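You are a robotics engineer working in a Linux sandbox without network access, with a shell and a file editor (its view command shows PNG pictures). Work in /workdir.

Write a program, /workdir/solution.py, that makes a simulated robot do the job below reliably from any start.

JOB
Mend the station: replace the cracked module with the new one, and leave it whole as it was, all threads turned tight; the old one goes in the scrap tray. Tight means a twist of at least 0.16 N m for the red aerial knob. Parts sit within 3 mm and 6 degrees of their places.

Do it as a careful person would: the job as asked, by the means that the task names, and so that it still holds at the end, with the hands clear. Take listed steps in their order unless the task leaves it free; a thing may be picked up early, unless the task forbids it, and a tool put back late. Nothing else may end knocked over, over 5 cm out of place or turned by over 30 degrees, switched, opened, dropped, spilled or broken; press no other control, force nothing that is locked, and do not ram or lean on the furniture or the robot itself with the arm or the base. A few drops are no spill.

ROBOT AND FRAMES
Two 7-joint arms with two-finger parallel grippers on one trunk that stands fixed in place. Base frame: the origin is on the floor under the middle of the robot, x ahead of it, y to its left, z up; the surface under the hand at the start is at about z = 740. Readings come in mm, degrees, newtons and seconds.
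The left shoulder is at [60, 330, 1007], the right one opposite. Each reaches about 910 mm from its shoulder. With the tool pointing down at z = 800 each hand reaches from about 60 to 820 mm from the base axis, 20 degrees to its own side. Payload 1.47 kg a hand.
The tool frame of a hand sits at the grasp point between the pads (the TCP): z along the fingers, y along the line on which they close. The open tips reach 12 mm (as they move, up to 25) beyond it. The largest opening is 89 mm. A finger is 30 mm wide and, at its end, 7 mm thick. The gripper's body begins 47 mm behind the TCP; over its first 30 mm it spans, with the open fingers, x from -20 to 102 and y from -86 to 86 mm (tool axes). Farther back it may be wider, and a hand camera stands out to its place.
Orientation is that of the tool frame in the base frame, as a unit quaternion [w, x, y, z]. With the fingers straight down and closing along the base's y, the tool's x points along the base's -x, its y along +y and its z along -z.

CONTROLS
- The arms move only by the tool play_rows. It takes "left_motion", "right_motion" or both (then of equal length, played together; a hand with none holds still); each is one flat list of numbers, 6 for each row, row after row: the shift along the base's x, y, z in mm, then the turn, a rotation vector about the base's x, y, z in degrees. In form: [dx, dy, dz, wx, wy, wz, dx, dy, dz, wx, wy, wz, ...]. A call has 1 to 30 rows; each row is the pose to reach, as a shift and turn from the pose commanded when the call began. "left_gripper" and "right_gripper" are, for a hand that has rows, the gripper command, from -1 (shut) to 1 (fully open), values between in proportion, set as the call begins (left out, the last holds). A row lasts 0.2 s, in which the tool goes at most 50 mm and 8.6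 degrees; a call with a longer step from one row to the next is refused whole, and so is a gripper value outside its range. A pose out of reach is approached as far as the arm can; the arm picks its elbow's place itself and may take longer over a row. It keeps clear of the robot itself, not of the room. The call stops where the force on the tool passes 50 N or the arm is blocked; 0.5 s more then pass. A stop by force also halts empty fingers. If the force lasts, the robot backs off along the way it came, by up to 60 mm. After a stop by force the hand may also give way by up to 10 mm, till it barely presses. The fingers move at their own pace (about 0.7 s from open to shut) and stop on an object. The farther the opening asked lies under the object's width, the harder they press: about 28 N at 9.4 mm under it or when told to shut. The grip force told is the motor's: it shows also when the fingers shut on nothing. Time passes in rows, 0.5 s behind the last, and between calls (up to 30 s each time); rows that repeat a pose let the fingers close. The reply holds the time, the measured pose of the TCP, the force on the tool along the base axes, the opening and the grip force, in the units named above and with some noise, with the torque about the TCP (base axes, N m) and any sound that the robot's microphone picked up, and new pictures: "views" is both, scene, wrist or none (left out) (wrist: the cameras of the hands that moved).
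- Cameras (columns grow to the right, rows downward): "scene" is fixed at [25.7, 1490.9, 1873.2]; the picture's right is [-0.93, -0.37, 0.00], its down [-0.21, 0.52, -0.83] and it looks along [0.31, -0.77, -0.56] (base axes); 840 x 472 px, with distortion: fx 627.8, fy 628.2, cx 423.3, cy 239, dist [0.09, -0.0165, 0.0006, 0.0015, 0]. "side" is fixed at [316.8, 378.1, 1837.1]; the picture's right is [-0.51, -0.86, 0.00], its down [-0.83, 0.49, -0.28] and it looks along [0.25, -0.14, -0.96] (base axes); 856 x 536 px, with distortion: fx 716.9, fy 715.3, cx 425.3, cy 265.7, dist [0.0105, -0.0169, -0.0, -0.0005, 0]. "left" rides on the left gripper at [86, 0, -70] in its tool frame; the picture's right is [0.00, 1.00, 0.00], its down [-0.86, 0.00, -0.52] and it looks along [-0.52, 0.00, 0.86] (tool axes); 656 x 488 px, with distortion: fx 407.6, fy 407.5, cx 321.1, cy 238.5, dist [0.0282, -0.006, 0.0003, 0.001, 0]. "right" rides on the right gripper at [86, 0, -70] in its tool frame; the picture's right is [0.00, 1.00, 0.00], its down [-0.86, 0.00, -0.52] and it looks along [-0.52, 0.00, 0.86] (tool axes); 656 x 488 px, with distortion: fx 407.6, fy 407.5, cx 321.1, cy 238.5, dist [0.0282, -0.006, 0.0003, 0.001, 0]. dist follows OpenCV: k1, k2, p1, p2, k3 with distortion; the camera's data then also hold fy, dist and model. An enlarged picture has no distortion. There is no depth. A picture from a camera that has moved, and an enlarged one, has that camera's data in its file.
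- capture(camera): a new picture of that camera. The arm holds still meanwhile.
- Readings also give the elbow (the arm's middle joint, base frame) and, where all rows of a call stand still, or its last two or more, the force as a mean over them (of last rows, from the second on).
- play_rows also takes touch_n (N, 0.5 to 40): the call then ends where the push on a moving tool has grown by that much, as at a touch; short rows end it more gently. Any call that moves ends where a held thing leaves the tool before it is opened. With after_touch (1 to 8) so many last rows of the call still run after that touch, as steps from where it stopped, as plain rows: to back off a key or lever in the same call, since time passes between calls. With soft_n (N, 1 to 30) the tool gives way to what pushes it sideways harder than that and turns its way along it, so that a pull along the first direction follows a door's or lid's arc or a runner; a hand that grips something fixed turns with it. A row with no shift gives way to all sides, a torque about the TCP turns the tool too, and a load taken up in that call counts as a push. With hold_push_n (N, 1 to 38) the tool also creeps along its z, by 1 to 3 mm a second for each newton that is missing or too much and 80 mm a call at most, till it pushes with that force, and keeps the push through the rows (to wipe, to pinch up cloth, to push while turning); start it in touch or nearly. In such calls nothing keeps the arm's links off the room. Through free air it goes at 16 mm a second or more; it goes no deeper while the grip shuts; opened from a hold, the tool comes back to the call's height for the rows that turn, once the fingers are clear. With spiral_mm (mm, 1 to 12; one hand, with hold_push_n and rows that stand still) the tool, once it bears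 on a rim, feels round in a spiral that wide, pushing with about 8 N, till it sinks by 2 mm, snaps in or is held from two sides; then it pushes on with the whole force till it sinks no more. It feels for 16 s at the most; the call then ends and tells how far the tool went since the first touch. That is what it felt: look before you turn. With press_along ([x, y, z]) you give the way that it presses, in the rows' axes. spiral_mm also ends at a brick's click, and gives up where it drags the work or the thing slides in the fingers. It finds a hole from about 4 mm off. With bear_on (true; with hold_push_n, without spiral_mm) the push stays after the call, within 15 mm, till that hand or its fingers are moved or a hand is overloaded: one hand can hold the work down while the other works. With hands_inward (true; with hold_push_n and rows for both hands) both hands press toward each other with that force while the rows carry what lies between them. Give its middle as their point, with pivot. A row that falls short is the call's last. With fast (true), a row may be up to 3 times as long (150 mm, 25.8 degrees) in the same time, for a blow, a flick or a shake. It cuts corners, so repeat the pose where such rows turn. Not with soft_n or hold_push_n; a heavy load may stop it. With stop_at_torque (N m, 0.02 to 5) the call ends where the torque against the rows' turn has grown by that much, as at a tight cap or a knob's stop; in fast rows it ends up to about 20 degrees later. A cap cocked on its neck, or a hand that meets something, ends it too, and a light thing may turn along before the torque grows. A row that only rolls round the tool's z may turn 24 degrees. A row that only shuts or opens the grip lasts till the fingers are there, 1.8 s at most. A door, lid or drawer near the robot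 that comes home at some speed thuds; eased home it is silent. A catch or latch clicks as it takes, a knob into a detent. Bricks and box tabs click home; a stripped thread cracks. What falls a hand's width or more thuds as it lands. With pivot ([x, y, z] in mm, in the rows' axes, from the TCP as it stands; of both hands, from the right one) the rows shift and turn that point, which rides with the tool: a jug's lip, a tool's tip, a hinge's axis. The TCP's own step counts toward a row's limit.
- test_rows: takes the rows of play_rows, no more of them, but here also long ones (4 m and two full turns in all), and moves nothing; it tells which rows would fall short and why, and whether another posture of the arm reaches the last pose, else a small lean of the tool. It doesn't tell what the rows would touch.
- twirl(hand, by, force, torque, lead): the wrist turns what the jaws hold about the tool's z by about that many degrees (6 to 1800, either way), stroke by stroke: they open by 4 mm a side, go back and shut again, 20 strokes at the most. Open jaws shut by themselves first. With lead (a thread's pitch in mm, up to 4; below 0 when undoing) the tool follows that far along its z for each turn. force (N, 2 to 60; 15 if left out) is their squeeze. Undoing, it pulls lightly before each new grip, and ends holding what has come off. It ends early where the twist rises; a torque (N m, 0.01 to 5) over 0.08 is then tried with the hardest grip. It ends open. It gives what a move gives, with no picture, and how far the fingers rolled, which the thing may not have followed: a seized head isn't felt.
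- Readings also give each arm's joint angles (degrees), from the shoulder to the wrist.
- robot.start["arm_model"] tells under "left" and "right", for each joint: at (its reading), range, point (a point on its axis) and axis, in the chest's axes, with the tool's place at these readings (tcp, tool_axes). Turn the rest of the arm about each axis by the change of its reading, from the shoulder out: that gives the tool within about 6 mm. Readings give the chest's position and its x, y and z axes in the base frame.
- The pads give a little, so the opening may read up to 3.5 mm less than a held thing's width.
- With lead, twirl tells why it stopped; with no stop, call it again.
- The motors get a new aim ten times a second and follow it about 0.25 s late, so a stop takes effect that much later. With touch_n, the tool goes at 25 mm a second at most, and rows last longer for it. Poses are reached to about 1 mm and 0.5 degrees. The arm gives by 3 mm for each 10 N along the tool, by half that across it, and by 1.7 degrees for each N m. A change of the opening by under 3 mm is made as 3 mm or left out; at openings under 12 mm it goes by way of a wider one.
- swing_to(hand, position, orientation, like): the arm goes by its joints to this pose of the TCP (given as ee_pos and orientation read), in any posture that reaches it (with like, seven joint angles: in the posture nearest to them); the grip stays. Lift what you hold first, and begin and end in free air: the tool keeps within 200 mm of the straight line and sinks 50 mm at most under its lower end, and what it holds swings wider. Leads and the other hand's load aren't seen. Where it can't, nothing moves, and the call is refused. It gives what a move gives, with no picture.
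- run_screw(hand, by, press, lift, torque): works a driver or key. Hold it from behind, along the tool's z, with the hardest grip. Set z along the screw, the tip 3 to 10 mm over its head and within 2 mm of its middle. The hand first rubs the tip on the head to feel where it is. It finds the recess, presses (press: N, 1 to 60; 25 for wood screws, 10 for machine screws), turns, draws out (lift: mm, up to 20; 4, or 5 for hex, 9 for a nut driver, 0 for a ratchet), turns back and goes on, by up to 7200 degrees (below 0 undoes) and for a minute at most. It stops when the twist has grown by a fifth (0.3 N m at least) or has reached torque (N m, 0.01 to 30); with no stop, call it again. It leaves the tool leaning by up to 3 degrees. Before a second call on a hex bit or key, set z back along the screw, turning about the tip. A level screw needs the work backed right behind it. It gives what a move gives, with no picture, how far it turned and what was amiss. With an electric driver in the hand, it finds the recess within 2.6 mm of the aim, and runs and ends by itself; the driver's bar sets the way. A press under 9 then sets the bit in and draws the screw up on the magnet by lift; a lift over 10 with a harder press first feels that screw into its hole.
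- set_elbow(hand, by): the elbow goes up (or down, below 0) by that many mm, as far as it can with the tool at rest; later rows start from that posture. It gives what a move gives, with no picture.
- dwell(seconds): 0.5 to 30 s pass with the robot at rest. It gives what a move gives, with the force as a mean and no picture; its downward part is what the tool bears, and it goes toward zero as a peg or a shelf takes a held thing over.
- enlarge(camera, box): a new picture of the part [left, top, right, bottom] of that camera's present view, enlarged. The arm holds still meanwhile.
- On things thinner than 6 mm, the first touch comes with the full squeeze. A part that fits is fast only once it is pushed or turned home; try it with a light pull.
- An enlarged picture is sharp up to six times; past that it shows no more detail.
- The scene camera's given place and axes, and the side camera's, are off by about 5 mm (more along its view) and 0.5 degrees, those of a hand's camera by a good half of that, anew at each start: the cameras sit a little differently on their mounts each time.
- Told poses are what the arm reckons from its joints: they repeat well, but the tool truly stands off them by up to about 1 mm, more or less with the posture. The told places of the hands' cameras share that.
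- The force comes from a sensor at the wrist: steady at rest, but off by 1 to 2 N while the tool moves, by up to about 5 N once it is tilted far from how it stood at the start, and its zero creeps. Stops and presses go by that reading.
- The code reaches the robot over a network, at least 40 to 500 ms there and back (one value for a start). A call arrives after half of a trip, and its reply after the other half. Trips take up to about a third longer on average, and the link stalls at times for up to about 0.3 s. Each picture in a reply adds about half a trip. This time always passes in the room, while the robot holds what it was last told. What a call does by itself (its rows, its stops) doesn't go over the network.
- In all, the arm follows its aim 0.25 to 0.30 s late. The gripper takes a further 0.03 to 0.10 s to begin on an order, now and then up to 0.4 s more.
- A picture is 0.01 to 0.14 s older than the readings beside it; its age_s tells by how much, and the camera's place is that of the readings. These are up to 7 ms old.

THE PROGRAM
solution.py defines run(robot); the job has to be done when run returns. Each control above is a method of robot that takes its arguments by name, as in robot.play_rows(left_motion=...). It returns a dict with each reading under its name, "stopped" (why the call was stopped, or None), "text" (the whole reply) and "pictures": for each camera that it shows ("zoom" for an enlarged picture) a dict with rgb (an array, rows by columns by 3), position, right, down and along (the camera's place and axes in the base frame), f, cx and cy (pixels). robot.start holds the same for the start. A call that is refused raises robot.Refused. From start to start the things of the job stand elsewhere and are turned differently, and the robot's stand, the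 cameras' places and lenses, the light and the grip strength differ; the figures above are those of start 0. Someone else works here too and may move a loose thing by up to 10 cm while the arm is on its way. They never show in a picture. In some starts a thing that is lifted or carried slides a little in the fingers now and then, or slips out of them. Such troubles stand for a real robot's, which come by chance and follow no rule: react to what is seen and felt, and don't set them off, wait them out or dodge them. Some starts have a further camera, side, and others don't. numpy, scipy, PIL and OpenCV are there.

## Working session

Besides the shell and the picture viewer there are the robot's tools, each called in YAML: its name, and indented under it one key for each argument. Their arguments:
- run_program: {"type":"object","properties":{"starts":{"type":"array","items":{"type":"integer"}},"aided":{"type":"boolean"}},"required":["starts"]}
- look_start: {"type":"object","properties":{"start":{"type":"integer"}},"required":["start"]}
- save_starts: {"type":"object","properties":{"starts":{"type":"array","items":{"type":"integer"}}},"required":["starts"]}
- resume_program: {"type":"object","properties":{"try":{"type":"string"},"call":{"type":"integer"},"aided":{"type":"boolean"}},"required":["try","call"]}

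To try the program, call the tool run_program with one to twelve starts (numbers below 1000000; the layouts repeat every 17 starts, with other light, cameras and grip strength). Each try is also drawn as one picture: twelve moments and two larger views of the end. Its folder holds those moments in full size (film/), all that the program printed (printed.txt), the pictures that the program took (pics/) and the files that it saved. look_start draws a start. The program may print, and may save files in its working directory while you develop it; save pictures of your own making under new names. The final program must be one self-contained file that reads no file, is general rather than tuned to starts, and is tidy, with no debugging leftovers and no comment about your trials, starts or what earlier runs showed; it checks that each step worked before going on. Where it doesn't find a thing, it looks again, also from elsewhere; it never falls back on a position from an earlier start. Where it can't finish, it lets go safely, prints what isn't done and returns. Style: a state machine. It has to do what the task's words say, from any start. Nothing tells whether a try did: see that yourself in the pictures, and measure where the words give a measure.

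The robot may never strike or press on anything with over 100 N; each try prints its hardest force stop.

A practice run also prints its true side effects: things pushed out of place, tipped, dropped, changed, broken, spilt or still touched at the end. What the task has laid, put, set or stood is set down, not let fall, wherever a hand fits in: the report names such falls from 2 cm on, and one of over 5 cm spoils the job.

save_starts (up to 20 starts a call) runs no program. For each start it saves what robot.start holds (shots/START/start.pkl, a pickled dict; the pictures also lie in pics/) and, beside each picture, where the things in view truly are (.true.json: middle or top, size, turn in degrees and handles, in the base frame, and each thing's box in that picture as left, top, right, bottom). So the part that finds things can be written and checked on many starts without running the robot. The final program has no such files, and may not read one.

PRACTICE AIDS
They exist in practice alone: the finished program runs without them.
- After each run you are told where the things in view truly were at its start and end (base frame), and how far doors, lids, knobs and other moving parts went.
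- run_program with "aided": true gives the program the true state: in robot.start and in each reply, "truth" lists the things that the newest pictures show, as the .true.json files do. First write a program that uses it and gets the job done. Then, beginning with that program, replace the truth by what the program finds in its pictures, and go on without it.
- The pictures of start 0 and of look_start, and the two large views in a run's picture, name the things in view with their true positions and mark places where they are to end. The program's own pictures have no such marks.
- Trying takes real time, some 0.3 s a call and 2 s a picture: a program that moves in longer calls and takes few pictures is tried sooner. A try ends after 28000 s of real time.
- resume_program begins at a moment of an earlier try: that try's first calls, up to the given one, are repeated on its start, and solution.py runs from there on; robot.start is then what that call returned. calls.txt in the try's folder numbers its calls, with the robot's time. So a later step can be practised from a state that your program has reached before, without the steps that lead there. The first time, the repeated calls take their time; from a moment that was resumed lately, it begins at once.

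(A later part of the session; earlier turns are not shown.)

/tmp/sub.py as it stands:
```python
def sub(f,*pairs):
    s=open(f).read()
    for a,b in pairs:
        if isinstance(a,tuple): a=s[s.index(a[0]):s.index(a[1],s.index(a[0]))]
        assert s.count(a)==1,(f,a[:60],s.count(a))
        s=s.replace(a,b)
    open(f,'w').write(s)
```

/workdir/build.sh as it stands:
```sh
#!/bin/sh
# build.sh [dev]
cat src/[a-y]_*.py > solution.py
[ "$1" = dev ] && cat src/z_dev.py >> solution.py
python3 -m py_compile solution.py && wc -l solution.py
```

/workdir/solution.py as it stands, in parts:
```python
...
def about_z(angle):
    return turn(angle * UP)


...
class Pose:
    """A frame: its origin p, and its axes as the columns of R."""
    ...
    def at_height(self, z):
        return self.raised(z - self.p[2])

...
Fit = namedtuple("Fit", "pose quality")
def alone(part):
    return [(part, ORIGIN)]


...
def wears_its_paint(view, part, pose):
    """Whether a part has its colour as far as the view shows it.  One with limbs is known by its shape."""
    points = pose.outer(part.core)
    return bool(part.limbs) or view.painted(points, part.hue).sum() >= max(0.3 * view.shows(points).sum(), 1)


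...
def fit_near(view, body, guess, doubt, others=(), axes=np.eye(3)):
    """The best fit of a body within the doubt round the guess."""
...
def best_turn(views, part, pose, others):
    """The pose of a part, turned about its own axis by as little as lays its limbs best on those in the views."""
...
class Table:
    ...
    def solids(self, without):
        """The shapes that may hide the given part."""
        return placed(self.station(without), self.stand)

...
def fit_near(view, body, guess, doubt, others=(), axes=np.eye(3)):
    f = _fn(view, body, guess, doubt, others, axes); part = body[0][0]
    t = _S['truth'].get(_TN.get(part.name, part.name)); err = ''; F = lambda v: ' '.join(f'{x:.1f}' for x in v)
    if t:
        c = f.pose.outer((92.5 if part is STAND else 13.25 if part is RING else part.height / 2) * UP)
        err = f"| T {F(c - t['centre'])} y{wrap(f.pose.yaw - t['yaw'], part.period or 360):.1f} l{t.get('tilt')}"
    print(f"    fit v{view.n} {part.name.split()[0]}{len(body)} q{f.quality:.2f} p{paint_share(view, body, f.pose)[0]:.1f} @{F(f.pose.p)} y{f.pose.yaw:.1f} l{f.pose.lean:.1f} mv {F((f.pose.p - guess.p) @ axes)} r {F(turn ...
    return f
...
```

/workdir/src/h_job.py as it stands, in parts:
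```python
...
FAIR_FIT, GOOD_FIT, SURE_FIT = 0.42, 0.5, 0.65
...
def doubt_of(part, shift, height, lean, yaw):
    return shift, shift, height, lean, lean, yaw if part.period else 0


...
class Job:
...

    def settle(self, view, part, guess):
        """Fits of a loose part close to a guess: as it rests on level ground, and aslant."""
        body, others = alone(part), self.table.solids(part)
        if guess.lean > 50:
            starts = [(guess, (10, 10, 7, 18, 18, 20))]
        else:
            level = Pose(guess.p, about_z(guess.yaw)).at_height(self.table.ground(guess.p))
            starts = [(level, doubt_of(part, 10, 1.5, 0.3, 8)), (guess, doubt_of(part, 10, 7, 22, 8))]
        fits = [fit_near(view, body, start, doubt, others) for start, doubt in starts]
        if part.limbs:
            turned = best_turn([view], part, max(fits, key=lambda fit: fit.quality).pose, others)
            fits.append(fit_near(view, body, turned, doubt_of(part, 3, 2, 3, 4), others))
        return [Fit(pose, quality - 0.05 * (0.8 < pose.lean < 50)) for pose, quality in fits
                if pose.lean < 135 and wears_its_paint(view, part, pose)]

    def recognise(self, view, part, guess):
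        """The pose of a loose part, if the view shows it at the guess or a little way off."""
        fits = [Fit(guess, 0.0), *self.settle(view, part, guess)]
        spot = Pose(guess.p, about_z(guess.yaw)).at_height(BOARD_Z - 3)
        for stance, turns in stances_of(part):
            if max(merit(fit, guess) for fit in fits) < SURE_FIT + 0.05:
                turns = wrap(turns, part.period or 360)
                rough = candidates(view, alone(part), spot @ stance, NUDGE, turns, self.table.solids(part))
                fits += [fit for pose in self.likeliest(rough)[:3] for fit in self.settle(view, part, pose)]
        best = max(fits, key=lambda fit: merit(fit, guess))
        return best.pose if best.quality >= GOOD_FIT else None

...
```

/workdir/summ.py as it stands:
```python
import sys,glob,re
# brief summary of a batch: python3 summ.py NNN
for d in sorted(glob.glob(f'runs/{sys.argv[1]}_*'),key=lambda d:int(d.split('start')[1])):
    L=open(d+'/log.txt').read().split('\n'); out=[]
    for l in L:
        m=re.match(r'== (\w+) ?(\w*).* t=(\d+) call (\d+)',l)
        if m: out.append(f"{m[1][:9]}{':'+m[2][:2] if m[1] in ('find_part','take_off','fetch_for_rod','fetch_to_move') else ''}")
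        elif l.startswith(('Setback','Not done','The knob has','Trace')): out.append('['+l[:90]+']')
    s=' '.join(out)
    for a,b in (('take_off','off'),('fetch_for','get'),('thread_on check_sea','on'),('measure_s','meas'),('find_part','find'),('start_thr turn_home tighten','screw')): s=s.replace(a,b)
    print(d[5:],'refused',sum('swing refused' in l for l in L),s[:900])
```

run_program:
  starts: [4,5,7,24,11,9,23,25,26,27,28,29]
  aided: true

```text
start 4: the program ran to its end; ended at 858 s after 348 calls; force stops 0; side effects: none; picture: runs/030_start4/film.png
truly, at the start (base frame, mm): station stand middle [592.0, 94.0, 840.0], turned -68.0 degrees; engine module middle [592.0, 94.0, 795.0], turned -68.0 degrees; new module middle [527.0, -53.0, 768.0], turned 99.0 degrees; habitat ring middle [592.0, 94.0, 860.0], turned -68.0 degrees; crew module middle [592.0, 94.0, 889.0], turned -68.0 degrees; solar array middle [592.0, 94.0, 912.0], turned -68.0 degrees; red aerial knob middle [592.0, 94.0, 938.0], turned -68.0 degrees; cracked module middle [592.0, 94.0, 826.0], turned -68.0 degrees; scrap tray top [551.0, -171.0, 752.0], turned -90.0 degrees
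truly, at the end (base frame, mm): station stand middle [592.0, 94.0, 840.0], turned -68.0 degrees; engine module middle [592.0, 94.0, 795.0], turned -68.0 degrees; new module middle [593.0, 94.0, 826.0], turned 114.0 degrees; habitat ring middle [593.0, 94.0, 859.0], turned -68.0 degrees; crew module middle [592.0, 94.0, 889.0], turned -68.0 degrees; solar array middle [593.0, 94.0, 912.0], turned -69.0 degrees; red aerial knob middle [592.0, 94.0, 938.0], turned 30.0 degrees; cracked module middle [553.0, -172.0, 772.0], turned -68.0 degrees; scrap tray top [552.0, -171.0, 752.0], turned -90.0 degrees
The knob is turned to 0.27 N m
The station is mended
END robot time 858.1 real 1442.733116865158 calls 348

start 5: the program ran to its end; ended at 728 s after 338 calls; force stops 0; side effects: none; picture: runs/030_start5/film.png
truly, at the start (base frame, mm): station stand middle [640.0, 268.0, 840.0], turned -46.0 degrees; engine module middle [640.0, 268.0, 795.0], turned -46.0 degrees; new module middle [504.0, 55.0, 768.0], turned 141.0 degrees; habitat ring middle [640.0, 268.0, 859.0], turned -46.0 degrees; crew module middle [640.0, 268.0, 889.0], turned -46.0 degrees; solar array middle [640.0, 268.0, 912.0], turned -46.0 degrees; red aerial knob middle [640.0, 268.0, 938.0], turned -46.0 degrees; cracked module middle [640.0, 268.0, 826.0], turned -46.0 degrees; scrap tray top [609.0, -111.0, 752.0], turned -92.0 degrees
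truly, at the end (base frame, mm): station stand middle [640.0, 268.0, 840.0], turned -46.0 degrees; engine module middle [640.0, 268.0, 795.0], turned -46.0 degrees; new module middle [641.0, 268.0, 826.0], turned 141.0 degrees; habitat ring middle [641.0, 268.0, 859.0], turned -46.0 degrees; crew module middle [640.0, 268.0, 889.0], turned -47.0 degrees; solar array middle [640.0, 268.0, 912.0], turned -47.0 degrees; red aerial knob middle [640.0, 268.0, 938.0], turned 66.0 degrees; cracked module middle [609.0, -111.0, 772.0], turned -45.0 degrees; scrap tray top [609.0, -111.0, 752.0], turned -92.0 degrees
The knob is turned to 0.27 N m
The station is mended
END robot time 727.6 real 1199.846764087677 calls 338

start 7: the program ran to its end; ended at 896 s after 371 calls; force stops 0; side effects: none; picture: runs/030_start7/film.png
truly, at the start (base frame, mm): station stand middle [705.0, 106.0, 840.0], turned -106.0 degrees; engine module middle [705.0, 106.0, 795.0], turned -106.0 degrees; new module middle [606.0, -136.0, 768.0], turned -14.0 degrees; habitat ring middle [705.0, 106.0, 859.0], turned -106.0 degrees; crew module middle [705.0, 106.0, 889.0], turned -106.0 degrees; solar array middle [705.0, 106.0, 912.0], turned -106.0 degrees; red aerial knob middle [705.0, 106.0, 938.0], turned -106.0 degrees; cracked module middle [705.0, 106.0, 826.0], turned -106.0 degrees; scrap tray top [716.0, -242.0, 752.0], turned -87.0 degrees
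truly, at the end (base frame, mm): station stand middle [705.0, 106.0, 840.0], turned -106.0 degrees; engine module middle [705.0, 106.0, 795.0], turned -106.0 degrees; new module middle [705.0, 106.0, 826.0], turned -7.0 degrees; habitat ring middle [705.0, 107.0, 859.0], turned -106.0 degrees; crew module middle [705.0, 106.0, 889.0], turned 90.0 degrees; solar array middle [705.0, 107.0, 912.0], turned -106.0 degrees; red aerial knob middle [705.0, 106.0, 938.0], turned 83.0 degrees; cracked module middle [721.0, -241.0, 772.0], turned -105.0 degrees; scrap tray top [716.0, -242.0, 752.0], turned -87.0 degrees
The knob is turned to 0.27 N m
The station is mended
END robot time 896.1 real 1461.1066977977753 calls 369

start 24: the program ran to its end; ended at 884 s after 377 calls; force stops 0; side effects: none; picture: runs/030_start24/film.png
truly, at the start (base frame, mm): station stand middle [705.0, 106.0, 840.0], turned -106.0 degrees; engine module middle [705.0, 106.0, 795.0], turned -106.0 degrees; new module middle [606.0, -136.0, 768.0], turned -14.0 degrees; habitat ring middle [705.0, 106.0, 859.0], turned -106.0 degrees; crew module middle [705.0, 106.0, 889.0], turned -106.0 degrees; solar array middle [705.0, 106.0, 912.0], turned -106.0 degrees; red aerial knob middle [705.0, 106.0, 938.0], turned -106.0 degrees; cracked module middle [705.0, 106.0, 826.0], turned -106.0 degrees; scrap tray top [716.0, -242.0, 752.0], turned -87.0 degrees
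truly, at the end (base frame, mm): station stand middle [705.0, 106.0, 840.0], turned -106.0 degrees; engine module middle [705.0, 106.0, 795.0], turned -106.0 degrees; new module middle [705.0, 106.0, 826.0], turned 0.0 degrees; habitat ring middle [705.0, 106.0, 859.0], turned -106.0 degrees; crew module middle [705.0, 106.0, 889.0], turned -108.0 degrees; solar array middle [705.0, 106.0, 912.0], turned -106.0 degrees; red aerial knob middle [705.0, 106.0, 938.0], turned -66.0 degrees; cracked module middle [717.0, -243.0, 772.0], turned -106.0 degrees; scrap tray top [716.0, -242.0, 752.0], turned -87.0 degrees
The knob is turned to 0.27 N m
The station is mended
END robot time 883.8 real 1445.5714645385742 calls 376

start 11: the program ran to its end; ended at 824 s after 330 calls; force stops 0; side effects: none; picture: runs/030_start11/film.png
truly, at the start (base frame, mm): station stand middle [610.0, 131.0, 840.0], turned -125.0 degrees; engine module middle [610.0, 131.0, 795.0], turned -125.0 degrees; new module middle [469.0, -138.0, 764.0], turned -69.0 degrees; habitat ring middle [610.0, 131.0, 859.0], turned -125.0 degrees; crew module middle [610.0, 131.0, 889.0], turned -125.0 degrees; solar array middle [610.0, 131.0, 912.0], turned -125.0 degrees; red aerial knob middle [610.0, 131.0, 938.0], turned -125.0 degrees; cracked module middle [610.0, 131.0, 826.0], turned -125.0 degrees; scrap tray top [604.0, -123.0, 752.0], turned 120.0 degrees; scrap tray middle [604.0, -123.0, 761.0], turned 120.0 degrees
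truly, at the end (base frame, mm): station stand middle [611.0, 131.0, 840.0], turned -125.0 degrees; engine module middle [611.0, 131.0, 795.0], turned -125.0 degrees; new module middle [611.0, 131.0, 826.0], turned -69.0 degrees; habitat ring middle [611.0, 131.0, 859.0], turned -125.0 degrees; crew module middle [611.0, 131.0, 889.0], turned -125.0 degrees; solar array middle [611.0, 131.0, 912.0], turned -125.0 degrees; red aerial knob middle [611.0, 131.0, 938.0], turned 62.0 degrees; cracked module middle [604.0, -123.0, 772.0], turned -125.0 degrees; scrap tray top [604.0, -123.0, 752.0], turned 120.0 degrees
The knob is turned to 0.27 N m
The station is mended
END robot time 823.8 real 1435.2628827095032 calls 330

start 9: the program ran to its end; ended at 831 s after 332 calls; force stops 0; side effects: none; picture: runs/030_start9/film.png
truly, at the start (base frame, mm): station stand middle [709.0, 210.0, 840.0], turned -60.0 degrees; engine module middle [709.0, 210.0, 795.0], turned -60.0 degrees; new module middle [491.0, 62.0, 760.0], turned 45.0 degrees; habitat ring middle [709.0, 210.0, 860.0], turned -60.0 degrees; crew module middle [709.0, 210.0, 889.0], turned -60.0 degrees; solar array middle [709.0, 210.0, 912.0], turned -60.0 degrees; red aerial knob middle [709.0, 210.0, 938.0], turned -60.0 degrees; cracked module middle [709.0, 210.0, 826.0], turned -60.0 degrees; scrap tray top [634.0, -82.0, 752.0], turned -94.0 degrees
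truly, at the end (base frame, mm): station stand middle [710.0, 212.0, 840.0], turned -62.0 degrees; engine module middle [710.0, 212.0, 795.0], turned -63.0 degrees; new module middle [710.0, 212.0, 826.0], turned 42.0 degrees; habitat ring middle [710.0, 212.0, 859.0], turned -62.0 degrees; crew module middle [710.0, 212.0, 889.0], turned -69.0 degrees; solar array middle [710.0, 212.0, 912.0], turned -62.0 degrees; red aerial knob middle [710.0, 212.0, 938.0], turned -11.0 degrees; cracked module middle [635.0, -84.0, 772.0], turned -62.0 degrees; scrap tray top [634.0, -82.0, 752.0], turned -94.0 degrees
The knob is turned to 0.27 N m
The station is mended
END robot time 830.5 real 1407.261150598526 calls 332

start 23: the program ran to its end; ended at 828 s after 335 calls; force stops 0; side effects: none; picture: runs/030_start23/film.png
truly, at the start (base frame, mm): station stand middle [563.0, 133.0, 840.0], turned -47.0 degrees; engine module middle [563.0, 133.0, 795.0], turned -47.0 degrees; new module middle [608.0, -1.0, 768.0], turned 78.0 degrees; habitat ring middle [563.0, 133.0, 859.0], turned -47.0 degrees; crew module middle [563.0, 133.0, 889.0], turned -47.0 degrees; solar array middle [563.0, 133.0, 912.0], turned -47.0 degrees; red aerial knob middle [563.0, 133.0, 938.0], turned -47.0 degrees; cracked module middle [563.0, 133.0, 826.0], turned -47.0 degrees; scrap tray top [621.0, -181.0, 752.0], turned -88.0 degrees; scrap tray middle [621.0, -181.0, 761.0], turned -88.0 degrees
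truly, at the end (base frame, mm): station stand middle [563.0, 133.0, 840.0], turned -47.0 degrees; engine module middle [563.0, 133.0, 795.0], turned -47.0 degrees; new module middle [563.0, 133.0, 826.0], turned 77.0 degrees; habitat ring middle [563.0, 133.0, 859.0], turned -47.0 degrees; crew module middle [564.0, 133.0, 889.0], turned -46.0 degrees; solar array middle [563.0, 133.0, 912.0], turned -48.0 degrees; red aerial knob middle [563.0, 133.0, 938.0], turned 101.0 degrees; cracked module middle [622.0, -182.0, 772.0], turned -47.0 degrees; scrap tray top [621.0, -181.0, 752.0], turned -88.0 degrees
The knob is turned to 0.27 N m
The station is mended
END robot time 828.0 real 1330.4513642787933 calls 335

start 25: the program ran to its end; ended at 799 s after 357 calls; force stops 0; side effects: none; picture: runs/030_start25/film.png
truly, at the start (base frame, mm): station stand middle [569.0, 274.0, 840.0], turned -37.0 degrees; engine module middle [569.0, 274.0, 795.0], turned -37.0 degrees; new module middle [550.0, 113.0, 768.0], turned 134.0 degrees; habitat ring middle [569.0, 274.0, 860.0], turned -37.0 degrees; crew module middle [569.0, 274.0, 889.0], turned -37.0 degrees; solar array middle [569.0, 274.0, 912.0], turned -37.0 degrees; red aerial knob middle [569.0, 274.0, 938.0], turned -37.0 degrees; cracked module middle [569.0, 274.0, 826.0], turned -37.0 degrees; scrap tray top [575.0, -47.0, 752.0], turned -88.0 degrees; station board middle [600.0, 244.0, 744.0], turned -88.0 degrees
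truly, at the end (base frame, mm): station stand middle [569.0, 275.0, 840.0], turned -37.0 degrees; engine module middle [569.0, 274.0, 795.0], turned -37.0 degrees; new module middle [569.0, 274.0, 826.0], turned 134.0 degrees; habitat ring middle [570.0, 275.0, 859.0], turned -37.0 degrees; crew module middle [570.0, 274.0, 889.0], turned -36.0 degrees; solar array middle [570.0, 275.0, 912.0], turned -37.0 degrees; red aerial knob middle [569.0, 275.0, 938.0], turned 6.0 degrees; cracked module middle [575.0, -50.0, 772.0], turned -36.0 degrees; scrap tray top [575.0, -47.0, 752.0], turned -88.0 degrees
Setback in fetch_for_rod: the fingers have met something on the way to the aerial knob
Setback in fetch_for_rod: the fingers have met something on the way to the aerial knob
The knob is turned to 0.27 N m
The station is mended
END robot time 798.5 real 1306.4807312488556 calls 357

start 26: the program ran to its end; ended at 717 s after 333 calls; force stops 0; side effects: none; picture: runs/030_start26/film.png
truly, at the start (base frame, mm): station stand middle [709.0, 210.0, 840.0], turned -60.0 degrees; engine module middle [709.0, 210.0, 795.0], turned -60.0 degrees; new module middle [491.0, 62.0, 760.0], turned 45.0 degrees; habitat ring middle [709.0, 210.0, 860.0], turned -60.0 degrees; crew module middle [709.0, 210.0, 889.0], turned -60.0 degrees; solar array middle [709.0, 210.0, 912.0], turned -60.0 degrees; red aerial knob middle [709.0, 210.0, 938.0], turned -60.0 degrees; cracked module middle [709.0, 210.0, 826.0], turned -60.0 degrees; scrap tray top [634.0, -82.0, 752.0], turned -94.0 degrees
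truly, at the end (base frame, mm): station stand middle [708.0, 210.0, 840.0], turned -61.0 degrees; engine module middle [708.0, 210.0, 795.0], turned -61.0 degrees; new module middle [708.0, 210.0, 826.0], turned 51.0 degrees; habitat ring middle [708.0, 209.0, 859.0], turned -61.0 degrees; crew module middle [708.0, 210.0, 889.0], turned -78.0 degrees; solar array middle [708.0, 210.0, 912.0], turned -61.0 degrees; red aerial knob middle [708.0, 210.0, 938.0], turned -18.0 degrees; cracked module middle [637.0, -78.0, 772.0], turned -60.0 degrees; scrap tray top [634.0, -82.0, 752.0], turned -94.0 degrees
The knob is turned to 0.27 N m
The station is mended
END robot time 716.5 real 1150.8647809028625 calls 333

start 27: the program ran to its end; ended at 890 s after 368 calls; force stops 0; side effects: none; picture: runs/030_start27/film.png
truly, at the start (base frame, mm): station stand middle [575.0, 126.0, 840.0], turned -81.0 degrees; engine module middle [575.0, 126.0, 795.0], turned -81.0 degrees; new module middle [435.0, -146.0, 765.0], turned 51.0 degrees; habitat ring middle [575.0, 126.0, 860.0], turned -81.0 degrees; crew module middle [575.0, 126.0, 889.0], turned -81.0 degrees; solar array middle [575.0, 126.0, 912.0], turned -81.0 degrees; red aerial knob middle [575.0, 126.0, 938.0], turned -81.0 degrees; cracked module middle [575.0, 126.0, 826.0], turned -81.0 degrees; scrap tray top [424.0, -11.0, 750.0], turned 75.0 degrees; scrap tray middle [423.0, -11.0, 759.0], turned 75.0 degrees
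truly, at the end (base frame, mm): station stand middle [576.0, 126.0, 840.0], turned -81.0 degrees; engine module middle [576.0, 126.0, 795.0], turned -81.0 degrees; new module middle [577.0, 126.0, 826.0], turned 57.0 degrees; habitat ring middle [577.0, 126.0, 859.0], turned -82.0 degrees; crew module middle [577.0, 126.0, 889.0], turned -82.0 degrees; solar array middle [577.0, 126.0, 912.0], turned -82.0 degrees; red aerial knob middle [576.0, 126.0, 938.0], turned -23.0 degrees; cracked module middle [419.0, -15.0, 769.0], turned -83.0 degrees; scrap tray top [424.0, -11.0, 750.0], turned 75.0 degrees
The knob is turned to 0.27 N m
The station is mended
END robot time 889.8 real 1434.5447390079498 calls 368

start 28: the program ran to its end; ended at 738 s after 333 calls; force stops 0; side effects: none; picture: runs/030_start28/film.png
truly, at the start (base frame, mm): station stand middle [610.0, 131.0, 840.0], turned -125.0 degrees; engine module middle [610.0, 131.0, 795.0], turned -125.0 degrees; new module middle [469.0, -138.0, 764.0], turned -69.0 degrees; habitat ring middle [610.0, 131.0, 859.0], turned -125.0 degrees; crew module middle [610.0, 131.0, 889.0], turned -125.0 degrees; solar array middle [610.0, 131.0, 912.0], turned -125.0 degrees; red aerial knob middle [610.0, 131.0, 938.0], turned -125.0 degrees; cracked module middle [610.0, 131.0, 826.0], turned -125.0 degrees; scrap tray top [604.0, -123.0, 752.0], turned 120.0 degrees; scrap tray middle [604.0, -123.0, 761.0], turned 120.0 degrees
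truly, at the end (base frame, mm): station stand middle [610.0, 131.0, 840.0], turned -125.0 degrees; engine module middle [610.0, 131.0, 795.0], turned -125.0 degrees; new module middle [610.0, 131.0, 826.0], turned -69.0 degrees; habitat ring middle [610.0, 131.0, 859.0], turned -125.0 degrees; crew module middle [610.0, 131.0, 889.0], turned -125.0 degrees; solar array middle [610.0, 132.0, 912.0], turned -125.0 degrees; red aerial knob middle [610.0, 131.0, 938.0], turned 72.0 degrees; cracked module middle [603.0, -124.0, 772.0], turned -125.0 degrees; scrap tray top [604.0, -123.0, 752.0], turned 120.0 degrees
The knob is turned to 0.27 N m
The station is mended
END robot time 737.6 real 1250.854296207428 calls 333

start 29: the program ran to its end; ended at 830 s after 342 calls; force stops 0; side effects: none; picture: runs/030_start29/film.png
truly, at the start (base frame, mm): station stand middle [588.0, 191.0, 840.0], turned -107.0 degrees; engine module middle [588.0, 191.0, 795.0], turned -107.0 degrees; new module middle [434.0, 3.0, 766.0], turned 178.0 degrees; habitat ring middle [588.0, 191.0, 860.0], turned -107.0 degrees; crew module middle [588.0, 191.0, 889.0], turned -107.0 degrees; solar array middle [588.0, 191.0, 912.0], turned -107.0 degrees; red aerial knob middle [588.0, 191.0, 938.0], turned -107.0 degrees; cracked module middle [588.0, 191.0, 826.0], turned -107.0 degrees; scrap tray top [570.0, -149.0, 752.0], turned -90.0 degrees; scrap tray middle [570.0, -149.0, 761.0], turned -90.0 degrees
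truly, at the end (base frame, mm): station stand middle [588.0, 191.0, 840.0], turned -107.0 degrees; engine module middle [588.0, 190.0, 795.0], turned -107.0 degrees; new module middle [588.0, 191.0, 826.0], turned 179.0 degrees; habitat ring middle [588.0, 190.0, 859.0], turned -107.0 degrees; crew module middle [588.0, 191.0, 889.0], turned -107.0 degrees; solar array middle [588.0, 191.0, 912.0], turned -108.0 degrees; red aerial knob middle [588.0, 191.0, 938.0], turned -48.0 degrees; cracked module middle [570.0, -151.0, 772.0], turned -107.0 degrees; scrap tray top [570.0, -149.0, 752.0], turned -90.0 degrees
Setback in fetch_for_rod: the fingers have met something on the way to the aerial knob
The knob is turned to 0.27 N m
The station is mended
END robot time 830.1 real 1412.0543417930603 calls 342
```

```bash
cd /workdir && for s in 25 29; do sed 's/  */ /g' runs/030_start$s/log.txt | grep -B7 -A4 Setback | cut -c1-170 | sed 's/J\[[^]]*\]//'; done; python3 summ.py 030 | cut -c1-260
```

```text
 #255 swing l @[ 349 354 1055] m1.3  w88.4 
 #256 l6 @349.6 354.5 821.8 e -0.5 0.1 -0.2 h175  s424 w88.4 P 0.4 0.0 0.1 T0.0 
 view 41 (call 257) 
 fit v41 aerial1 q0.64 p1.0 @348.5 355.3 738.4 y-45.5 l0.3 mv -1.7 0.9 -1.6 r 0.0 0.3 0.0 | T -0.4 1.3 -1.1 y-3.5 l0
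 fit v41 aerial1 q0.68 p1.0 @347.0 355.7 736.2 y-45.5 l0.7 mv -3.1 1.3 -3.8 r 0.2 -0.6 0.0 | T -2.2 1.6 -3.3 y-3.5 l0
 #258 l1 @346.5 355.1 811.6 e -0.2 -0.5 0.4 h175  s434 w48.3 P 0.0 -0.4 0.2 T0.0 
 #259 l10 touch3 @346.7 355.5 763.5 e -0.0 -0.1 0.3 h175  s440 w48.3 P 0.7 -0.1 1.1 T0.01 TOUCH 
Setback in fetch_for_rod: the fingers have met something on the way to the aerial knob
== recover aerial knob t=563 call 259
 #260 l2 @346.7 355.5 763.5 e 0.0 0.0 0.0 h175  s440 w55.2 P 0.3 -0.2 0.5 T0.0 
 #261 l8 @346.0 355.8 1055.4 e -0.7 0.3 0.4 h175  s289 w55.2 P 0.2 -0.9 0.3 T0.0 
== find_part aerial knob t=566 call 261
--
 #267 swing l @[ 349 354 1055] m1.0  w88.8 
 #268 l6 @349.5 355.2 820.2 e 0.4 0.3 0.3 h-136  s424 w88.8 P -0.4 0.0 0.6 T0.01 
 view 43 (call 269) 
 fit v43 aerial1 q0.59 p1.0 @348.5 355.1 738.5 y-45.5 l0.0 mv -0.5 0.1 -1.5 r -0.0 -0.0 -0.0 | T -0.5 1.1 -1.0 y-3.5 l0
 fit v43 aerial1 q0.73 p1.0 @348.0 354.1 735.7 y-45.5 l2.0 mv -1.0 -0.9 -2.2 r 1.1 -1.7 0.0 | T -1.5 -0.3 -3.8 y-3.5 l0
 #270 l1 @347.4 353.0 810.5 e 0.2 -0.5 -0.2 h-135  s438 w47.7 P 0.4 0.1 -0.1 T0.0 
 #271 l10 touch3 @347.3 353.6 764.1 e 0.1 0.1 1.4 h-135  s443 w47.7 P 0.2 -0.1 -0.2 T0.0 TOUCH 
Setback in fetch_for_rod: the fingers have met something on the way to the aerial knob
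== recover aerial knob t=584 call 271
 #272 l2 @347.2 353.6 764.1 e -0.1 0.0 0.0 h-135  s443 w54.8 P 0.0 0.0 -0.6 T0.0 
 #273 l8 @347.3 353.2 1054.4 e 0.0 -0.4 -0.6 h-135  s292 w54.8 P 0.3 -0.2 -1.1 T0.0 
== find_part aerial knob t=588 call 273
 #254 swing l @[ 366 250 1055] m1.7  w88.9 
 #255 l6 @365.5 250.7 822.2 e 0.1 0.1 0.2 h64  s401 w88.9 P -0.1 -0.1 0.5 T-0.02 
 view 41 (call 256) 
 fit v41 aerial1 q0.64 p1.0 @364.7 251.0 740.0 y-66.0 l0.0 mv -0.6 0.4 -0.0 r -0.0 0.0 -0.0 | T -0.3 0.0 0.5 y62.0 l0
 fit v41 aerial1 q0.74 p1.0 @365.8 253.5 736.7 y-66.0 l3.7 mv 0.5 2.9 -3.3 r 3.4 -1.3 -0.0 | T 0.5 1.6 -2.8 y62.0 l0
 #257 l1 @365.3 251.5 811.7 e 0.1 -0.4 0.0 h64  s405 w48.3 P 0.3 -0.2 0.3 T-0.01 
 #258 l10 touch3 @366.1 251.6 764.3 e 0.9 -0.3 0.6 h64  s410 w48.3 P 0.4 -0.4 1.0 T-0.01 TOUCH 
Setback in fetch_for_rod: the fingers have met something on the way to the aerial knob
== recover aerial knob t=602 call 258
 #259 l2 @365.8 251.7 764.2 e -0.3 0.1 -0.1 h64  s410 w55.3 P 0.0 -0.2 0.1 T-0.01 
 #260 l8 @365.3 251.3 1053.9 e -0.8 -0.3 -1.1 h64  s272 w55.3 P 0.3 0.0 -0.4 T-0.02 
== find_part aerial knob t=606 call 260
030_start4 refused 0 survey meas find:sc find:ne unscrew park meas off:so park off:cr park off:ha park off:cr park get scrap get:ne on get:ha on get:cr on get:so on get:ae thread_on screw meas inspect retire
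030_start5 refused 0 survey meas find:sc find:ne unscrew park meas off:so park off:cr park off:ha park off:cr scrap get:ne on get:ha on get:cr on get:so on get:ae get:ae thread_on screw meas inspect retire
030_start7 refused 2 survey meas find:sc find:ne unscrew park meas off:so park off:cr park off:ha park off:cr park get scrap get:ne on get:ha on get:cr on get:so on get:ae thread_on screw meas inspect retire
030_start9 refused 0 survey meas find:sc find:ne unscrew park meas off:so park off:cr park off:ha park off:cr scrap get:ne on get:ha on get:cr on get:so on get:ae thread_on screw meas inspect retire
030_start11 refused 0 survey meas find:sc find:ne unscrew park meas off:so park off:cr park off:ha park off:cr scrap get:ne on get:ha on get:cr on get:so on get:ae thread_on screw meas inspect retire
030_start23 refused 0 survey meas find:sc find:ne unscrew park meas off:so park off:cr park off:ha park off:cr scrap get:ne on get:ha on get:cr get:cr on get:so on get:ae thread_on screw meas inspect retire
030_start24 refused 1 survey meas find:sc find:ne unscrew park meas off:so park off:cr park off:ha park off:cr park get scrap get:ne on get:ha on get:cr get:cr get:cr on get:so on get:ae thread_on screw meas inspect retire
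030_start25 refused 0 survey meas find:sc find:ne unscrew park meas off:so park off:cr park off:ha park off:cr scrap get:ne on get:ha on get:cr on get:so on get:ae [Setback in get_rod: the fingers have met something on the way to the aerial knob] recover find:
030_start26 refused 0 survey meas find:sc find:ne unscrew park meas off:so park off:cr park off:ha park off:cr scrap get:ne on get:ha on get:cr on get:so on get:ae thread_on screw meas inspect retire
030_start27 refused 0 survey meas find:sc find:ne unscrew park meas off:so park off:cr park off:ha park off:cr scrap get:ne fetch_to_:ne get:ne fetch_to_:ne park get:ne on get:ha on get:cr on get:so on get:ae thread_on screw meas inspect retire
030_start28 refused 0 survey meas find:sc find:ne unscrew park meas off:so park off:cr park off:ha park off:cr scrap get:ne on get:ha on get:cr on get:so on get:ae thread_on screw meas inspect retire
030_start29 refused 0 survey meas find:sc find:ne unscrew park meas off:so park off:cr park off:ha park off:cr scrap get:ne on get:ha on get:cr on get:so on get:ae [Setback in get_rod: the fingers have met something on the way to the aerial knob] recover find:
```

```bash
cd /workdir && cat > /tmp/e34.py <<'E'
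exec(open('/tmp/sub.py').read())
sub('src/h_job.py',
 (('''    def settle(self''','''    def recognise('''),
 '''    def settle(self, view, part, guess):
        """Fits of a loose part close to a guess."""
        body, others = alone(part), self.table.solids(part)
        if guess.lean > 50:
            fits = [fit_near(view, body, guess, (10, 10, 7, 18, 18, 20), others)]
        else:
            fits = [self.fit_standing(view, part, guess, others)]
        if part.limbs:
            fits.append(self.fit_standing(view, part, best_turn([view], part, fits[0].pose, others), others))
        return [fit for fit in fits if fit.pose.lean < 135 and wears_its_paint(view, part, fit.pose)]

    def fit_standing(self, view, part, guess, others):
        """The fit of a part that stands on level ground, unless the view clearly shows it aslant or on something."""
        ground = self.table.ground(guess.p)
        level = Pose(guess.p, about_z(guess.yaw)).at_height(ground)
        pose, quality = fit_near(view, alone(part), level, doubt_of(part, 10, 1.5, 0.3, 8), others)
        free = fit_near(view, alone(part), guess, doubt_of(part, 10, 7, 22, 8), others)
        differs = free.pose.lean > 6 or abs(free.pose.p[2] - ground) > 5.5 or quality < GOOD_FIT
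        return free if differs and free.quality > quality + 0.04 else Fit(pose.at_height(ground), quality)

'''))
E
python3 /tmp/e34.py; ./build.sh dev; cp solution.py /tmp/sol_031.py; grep -n "^==" runs/030_start28/log.txt | cut -c1-70 | tr '\n' ';'; echo;  sed 's/  */ /g' runs/030_start27/log.txt | awk '/== fetch_for_rod new/,/== thread_on new/' | grep "==\|view\|fit" | cut -c1-130
```

```text
1804 solution.py
1:== survey  t=0 call 0;6:== measure_station  t=14 call 2;44:== find_part scrap tray t=47 call 22;51:== find_part new module t=70 call 26;67:== unscrew aerial knob t=77 call 30;112:== park aerial knob t=206 call 73;122:== measure_station aerial knob t=220 call 81;160:== take_off solar array t=252 call 101;170:== park solar array t=284 call 109;180:== take_off crew module t=296 call 117;190:== park crew module t=311 call 125;200:== take_off habitat ring t=324 call 133;210:== park habitat ring t=341 call 141;221:== take_off cracked module t=354 call 150;232:== scrap cracked module t=375 call 159;244:== fetch_for_rod new module t=389 call 167;258:== thread_on new module t=407 call 176;271:== check_seat new module t=426 call 186;277:== fetch_for_rod habitat ring t=429 call 189;293:== thread_on habitat ring t=448 call 198;305:== check_seat habitat ring t=465 call 207;311:== fetch_for_rod crew module t=468 call 210;325:== thread_on crew module t=484 call 219;337:== check_seat crew module t=500 call 228;343:== fetch_for_rod solar array t=503 call 231;359:== thread_on solar array t=525 call 240;371:== check_seat solar array t=541 call 249;377:== fetch_for_rod aerial knob t=544 call 252;391:== thread_on aerial knob t=561 call 261;402:== start_thread aerial knob t=576 call 269;411:== turn_home aerial knob t=589 call 277;433:== tighten aerial knob t=659 call 298;439:== measure_station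 aerial knob t=667 call 302;477:== inspect aerial knob t=698 call 322;491:== retire aerial knob t=724 call 330;
== fetch_for_rod new module t=422 call 175
== fetch_to_move new module t=422 call 175
 view 25 (call 183) new modul [365, -148, 760, 58, 0]; crack modul [419, -15, 769, -83, 5]
 fit v25 new1 q0.16 p0.6 @445.2 -135.7 739.2 y0.1 l0.2 mv 4.6 8.3 -0.8 r 0.2 0.1 -0.0 | T 80.2 12.2 -0.8 y-57.9 l0
 fit v25 new1 q0.31 p1.0 @458.3 -139.7 758.4 y4.7 l36.1 mv 17.7 4.2 11.7 r -8.4 -20.8 0.3 | T 81.8 10.8 14.6 y-53.3 l0
 fit v25 new1 q0.84 p0.8 @365.4 -146.4 741.0 y0.1 l0.2 mv 1.9 -0.6 1.0 r 0.2 -0.2 -0.0 | T 0.4 1.5 1.0 y-57.9 l0
 fit v25 new1 q0.85 p0.8 @365.4 -146.3 741.0 y0.1 l0.5 mv 1.9 -0.4 -4.0 r 0.5 -0.0 0.0 | T 0.3 1.6 1.0 y-57.9 l0
 fit v25 new1 q0.12 p0.6 @404.0 -91.6 740.8 y0.1 l0.2 mv 3.4 2.2 0.8 r -0.1 0.2 -0.0 | T 39.1 56.5 0.8 y-57.9 l0
 fit v25 new1 q0.12 p0.6 @400.0 -92.9 745.6 y0.1 l2.6 mv -0.7 0.9 0.6 r 1.6 2.0 0.0 | T 35.7 54.6 5.6 y-57.9 l0
 fit v25 new1 q0.21 p1.0 @482.0 -56.7 746.7 y0.1 l0.4 mv -1.0 -0.5 -1.3 r -0.2 -0.3 -0.0 | T 116.9 91.4 6.7 y-57.9 l0
 fit v25 new1 q0.28 p0.6 @475.1 -42.3 744.1 y2.1 l22.6 mv -7.8 13.9 -0.9 r 18.8 12.5 -0.0 | T 114.4 99.3 2.6 y-55.9 l0
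== fetch_for_rod new module t=436 call 183
== fetch_to_move new module t=436 call 183
 view 26 (call 187) 
 fit v26 new1 q0.76 p1.0 @365.6 -146.5 741.0 y0.1 l0.3 mv 0.3 -0.2 1.0 r 0.3 -0.2 0.0 | T 0.6 1.4 1.0 y-57.9 l0
 fit v26 new1 q0.76 p1.0 @365.7 -146.5 741.1 y0.1 l0.4 mv 0.3 -0.2 0.0 r -0.2 -0.3 -0.0 | T 0.6 1.4 1.1 y-57.9 l0
 view 27 (call 190) 
 fit v27 new1 q0.85 p1.0 @365.5 -147.0 740.8 y0.1 l0.1 mv -0.1 -0.5 0.8 r 0.1 -0.0 0.0 | T 0.5 1.0 0.8 y-57.9 l0
 fit v27 new1 q0.87 p1.0 @365.5 -146.8 740.8 y0.1 l0.4 mv -0.2 -0.3 -0.2 r 0.1 0.1 -0.0 | T 0.4 1.1 0.8 y-57.9 l0
== park new module t=462 call 192
 view 28 (call 196) new modul [576, -111, 822, 58, 0]
 fit v28 new1 q0.88 p1.0 @576.4 -109.8 803.3 y0.2 l0.1 mv 0.1 1.3 0.0 r -0.1 -0.0 0.0 | T 0.4 1.3 1.3 y-57.8 l0
== fetch_for_rod new module t=478 call 200
 view 29 (call 208) new modul [574, -112, 768, 58, 0]
 fit v29 new1 q0.77 p1.0 @574.5 -111.5 748.1 y0.2 l0.0 mv -0.4 -1.4 0.1 r -0.0 0.0 -0.0 | T 0.5 0.5 0.1 y-57.8 l0
 fit v29 new1 q0.77 p1.0 @574.5 -111.5 748.1 y0.2 l0.1 mv -0.4 -1.4 0.1 r -0.0 0.1 -0.0 | T 0.5 0.6 0.1 y-57.8 l0
 view 30 (call 211) 
 fit v30 new1 q0.85 p1.0 @574.8 -111.6 747.9 y0.2 l0.0 mv 0.3 -0.1 -0.1 r 0.0 -0.0 0.0 | T 0.8 0.4 -0.1 y-57.8 l0
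 fit v30 new1 q0.85 p1.0 @574.8 -111.6 747.8 y0.2 l0.4 mv 0.3 -0.1 -0.2 r 0.4 -0.1 0.0 | T 0.8 0.3 -0.2 y-57.8 l0
== thread_on new module t=505 call 213
```

```bash
cd /workdir && ./build.sh && cp solution.py good_031.py
```

```text
1726 solution.py
```

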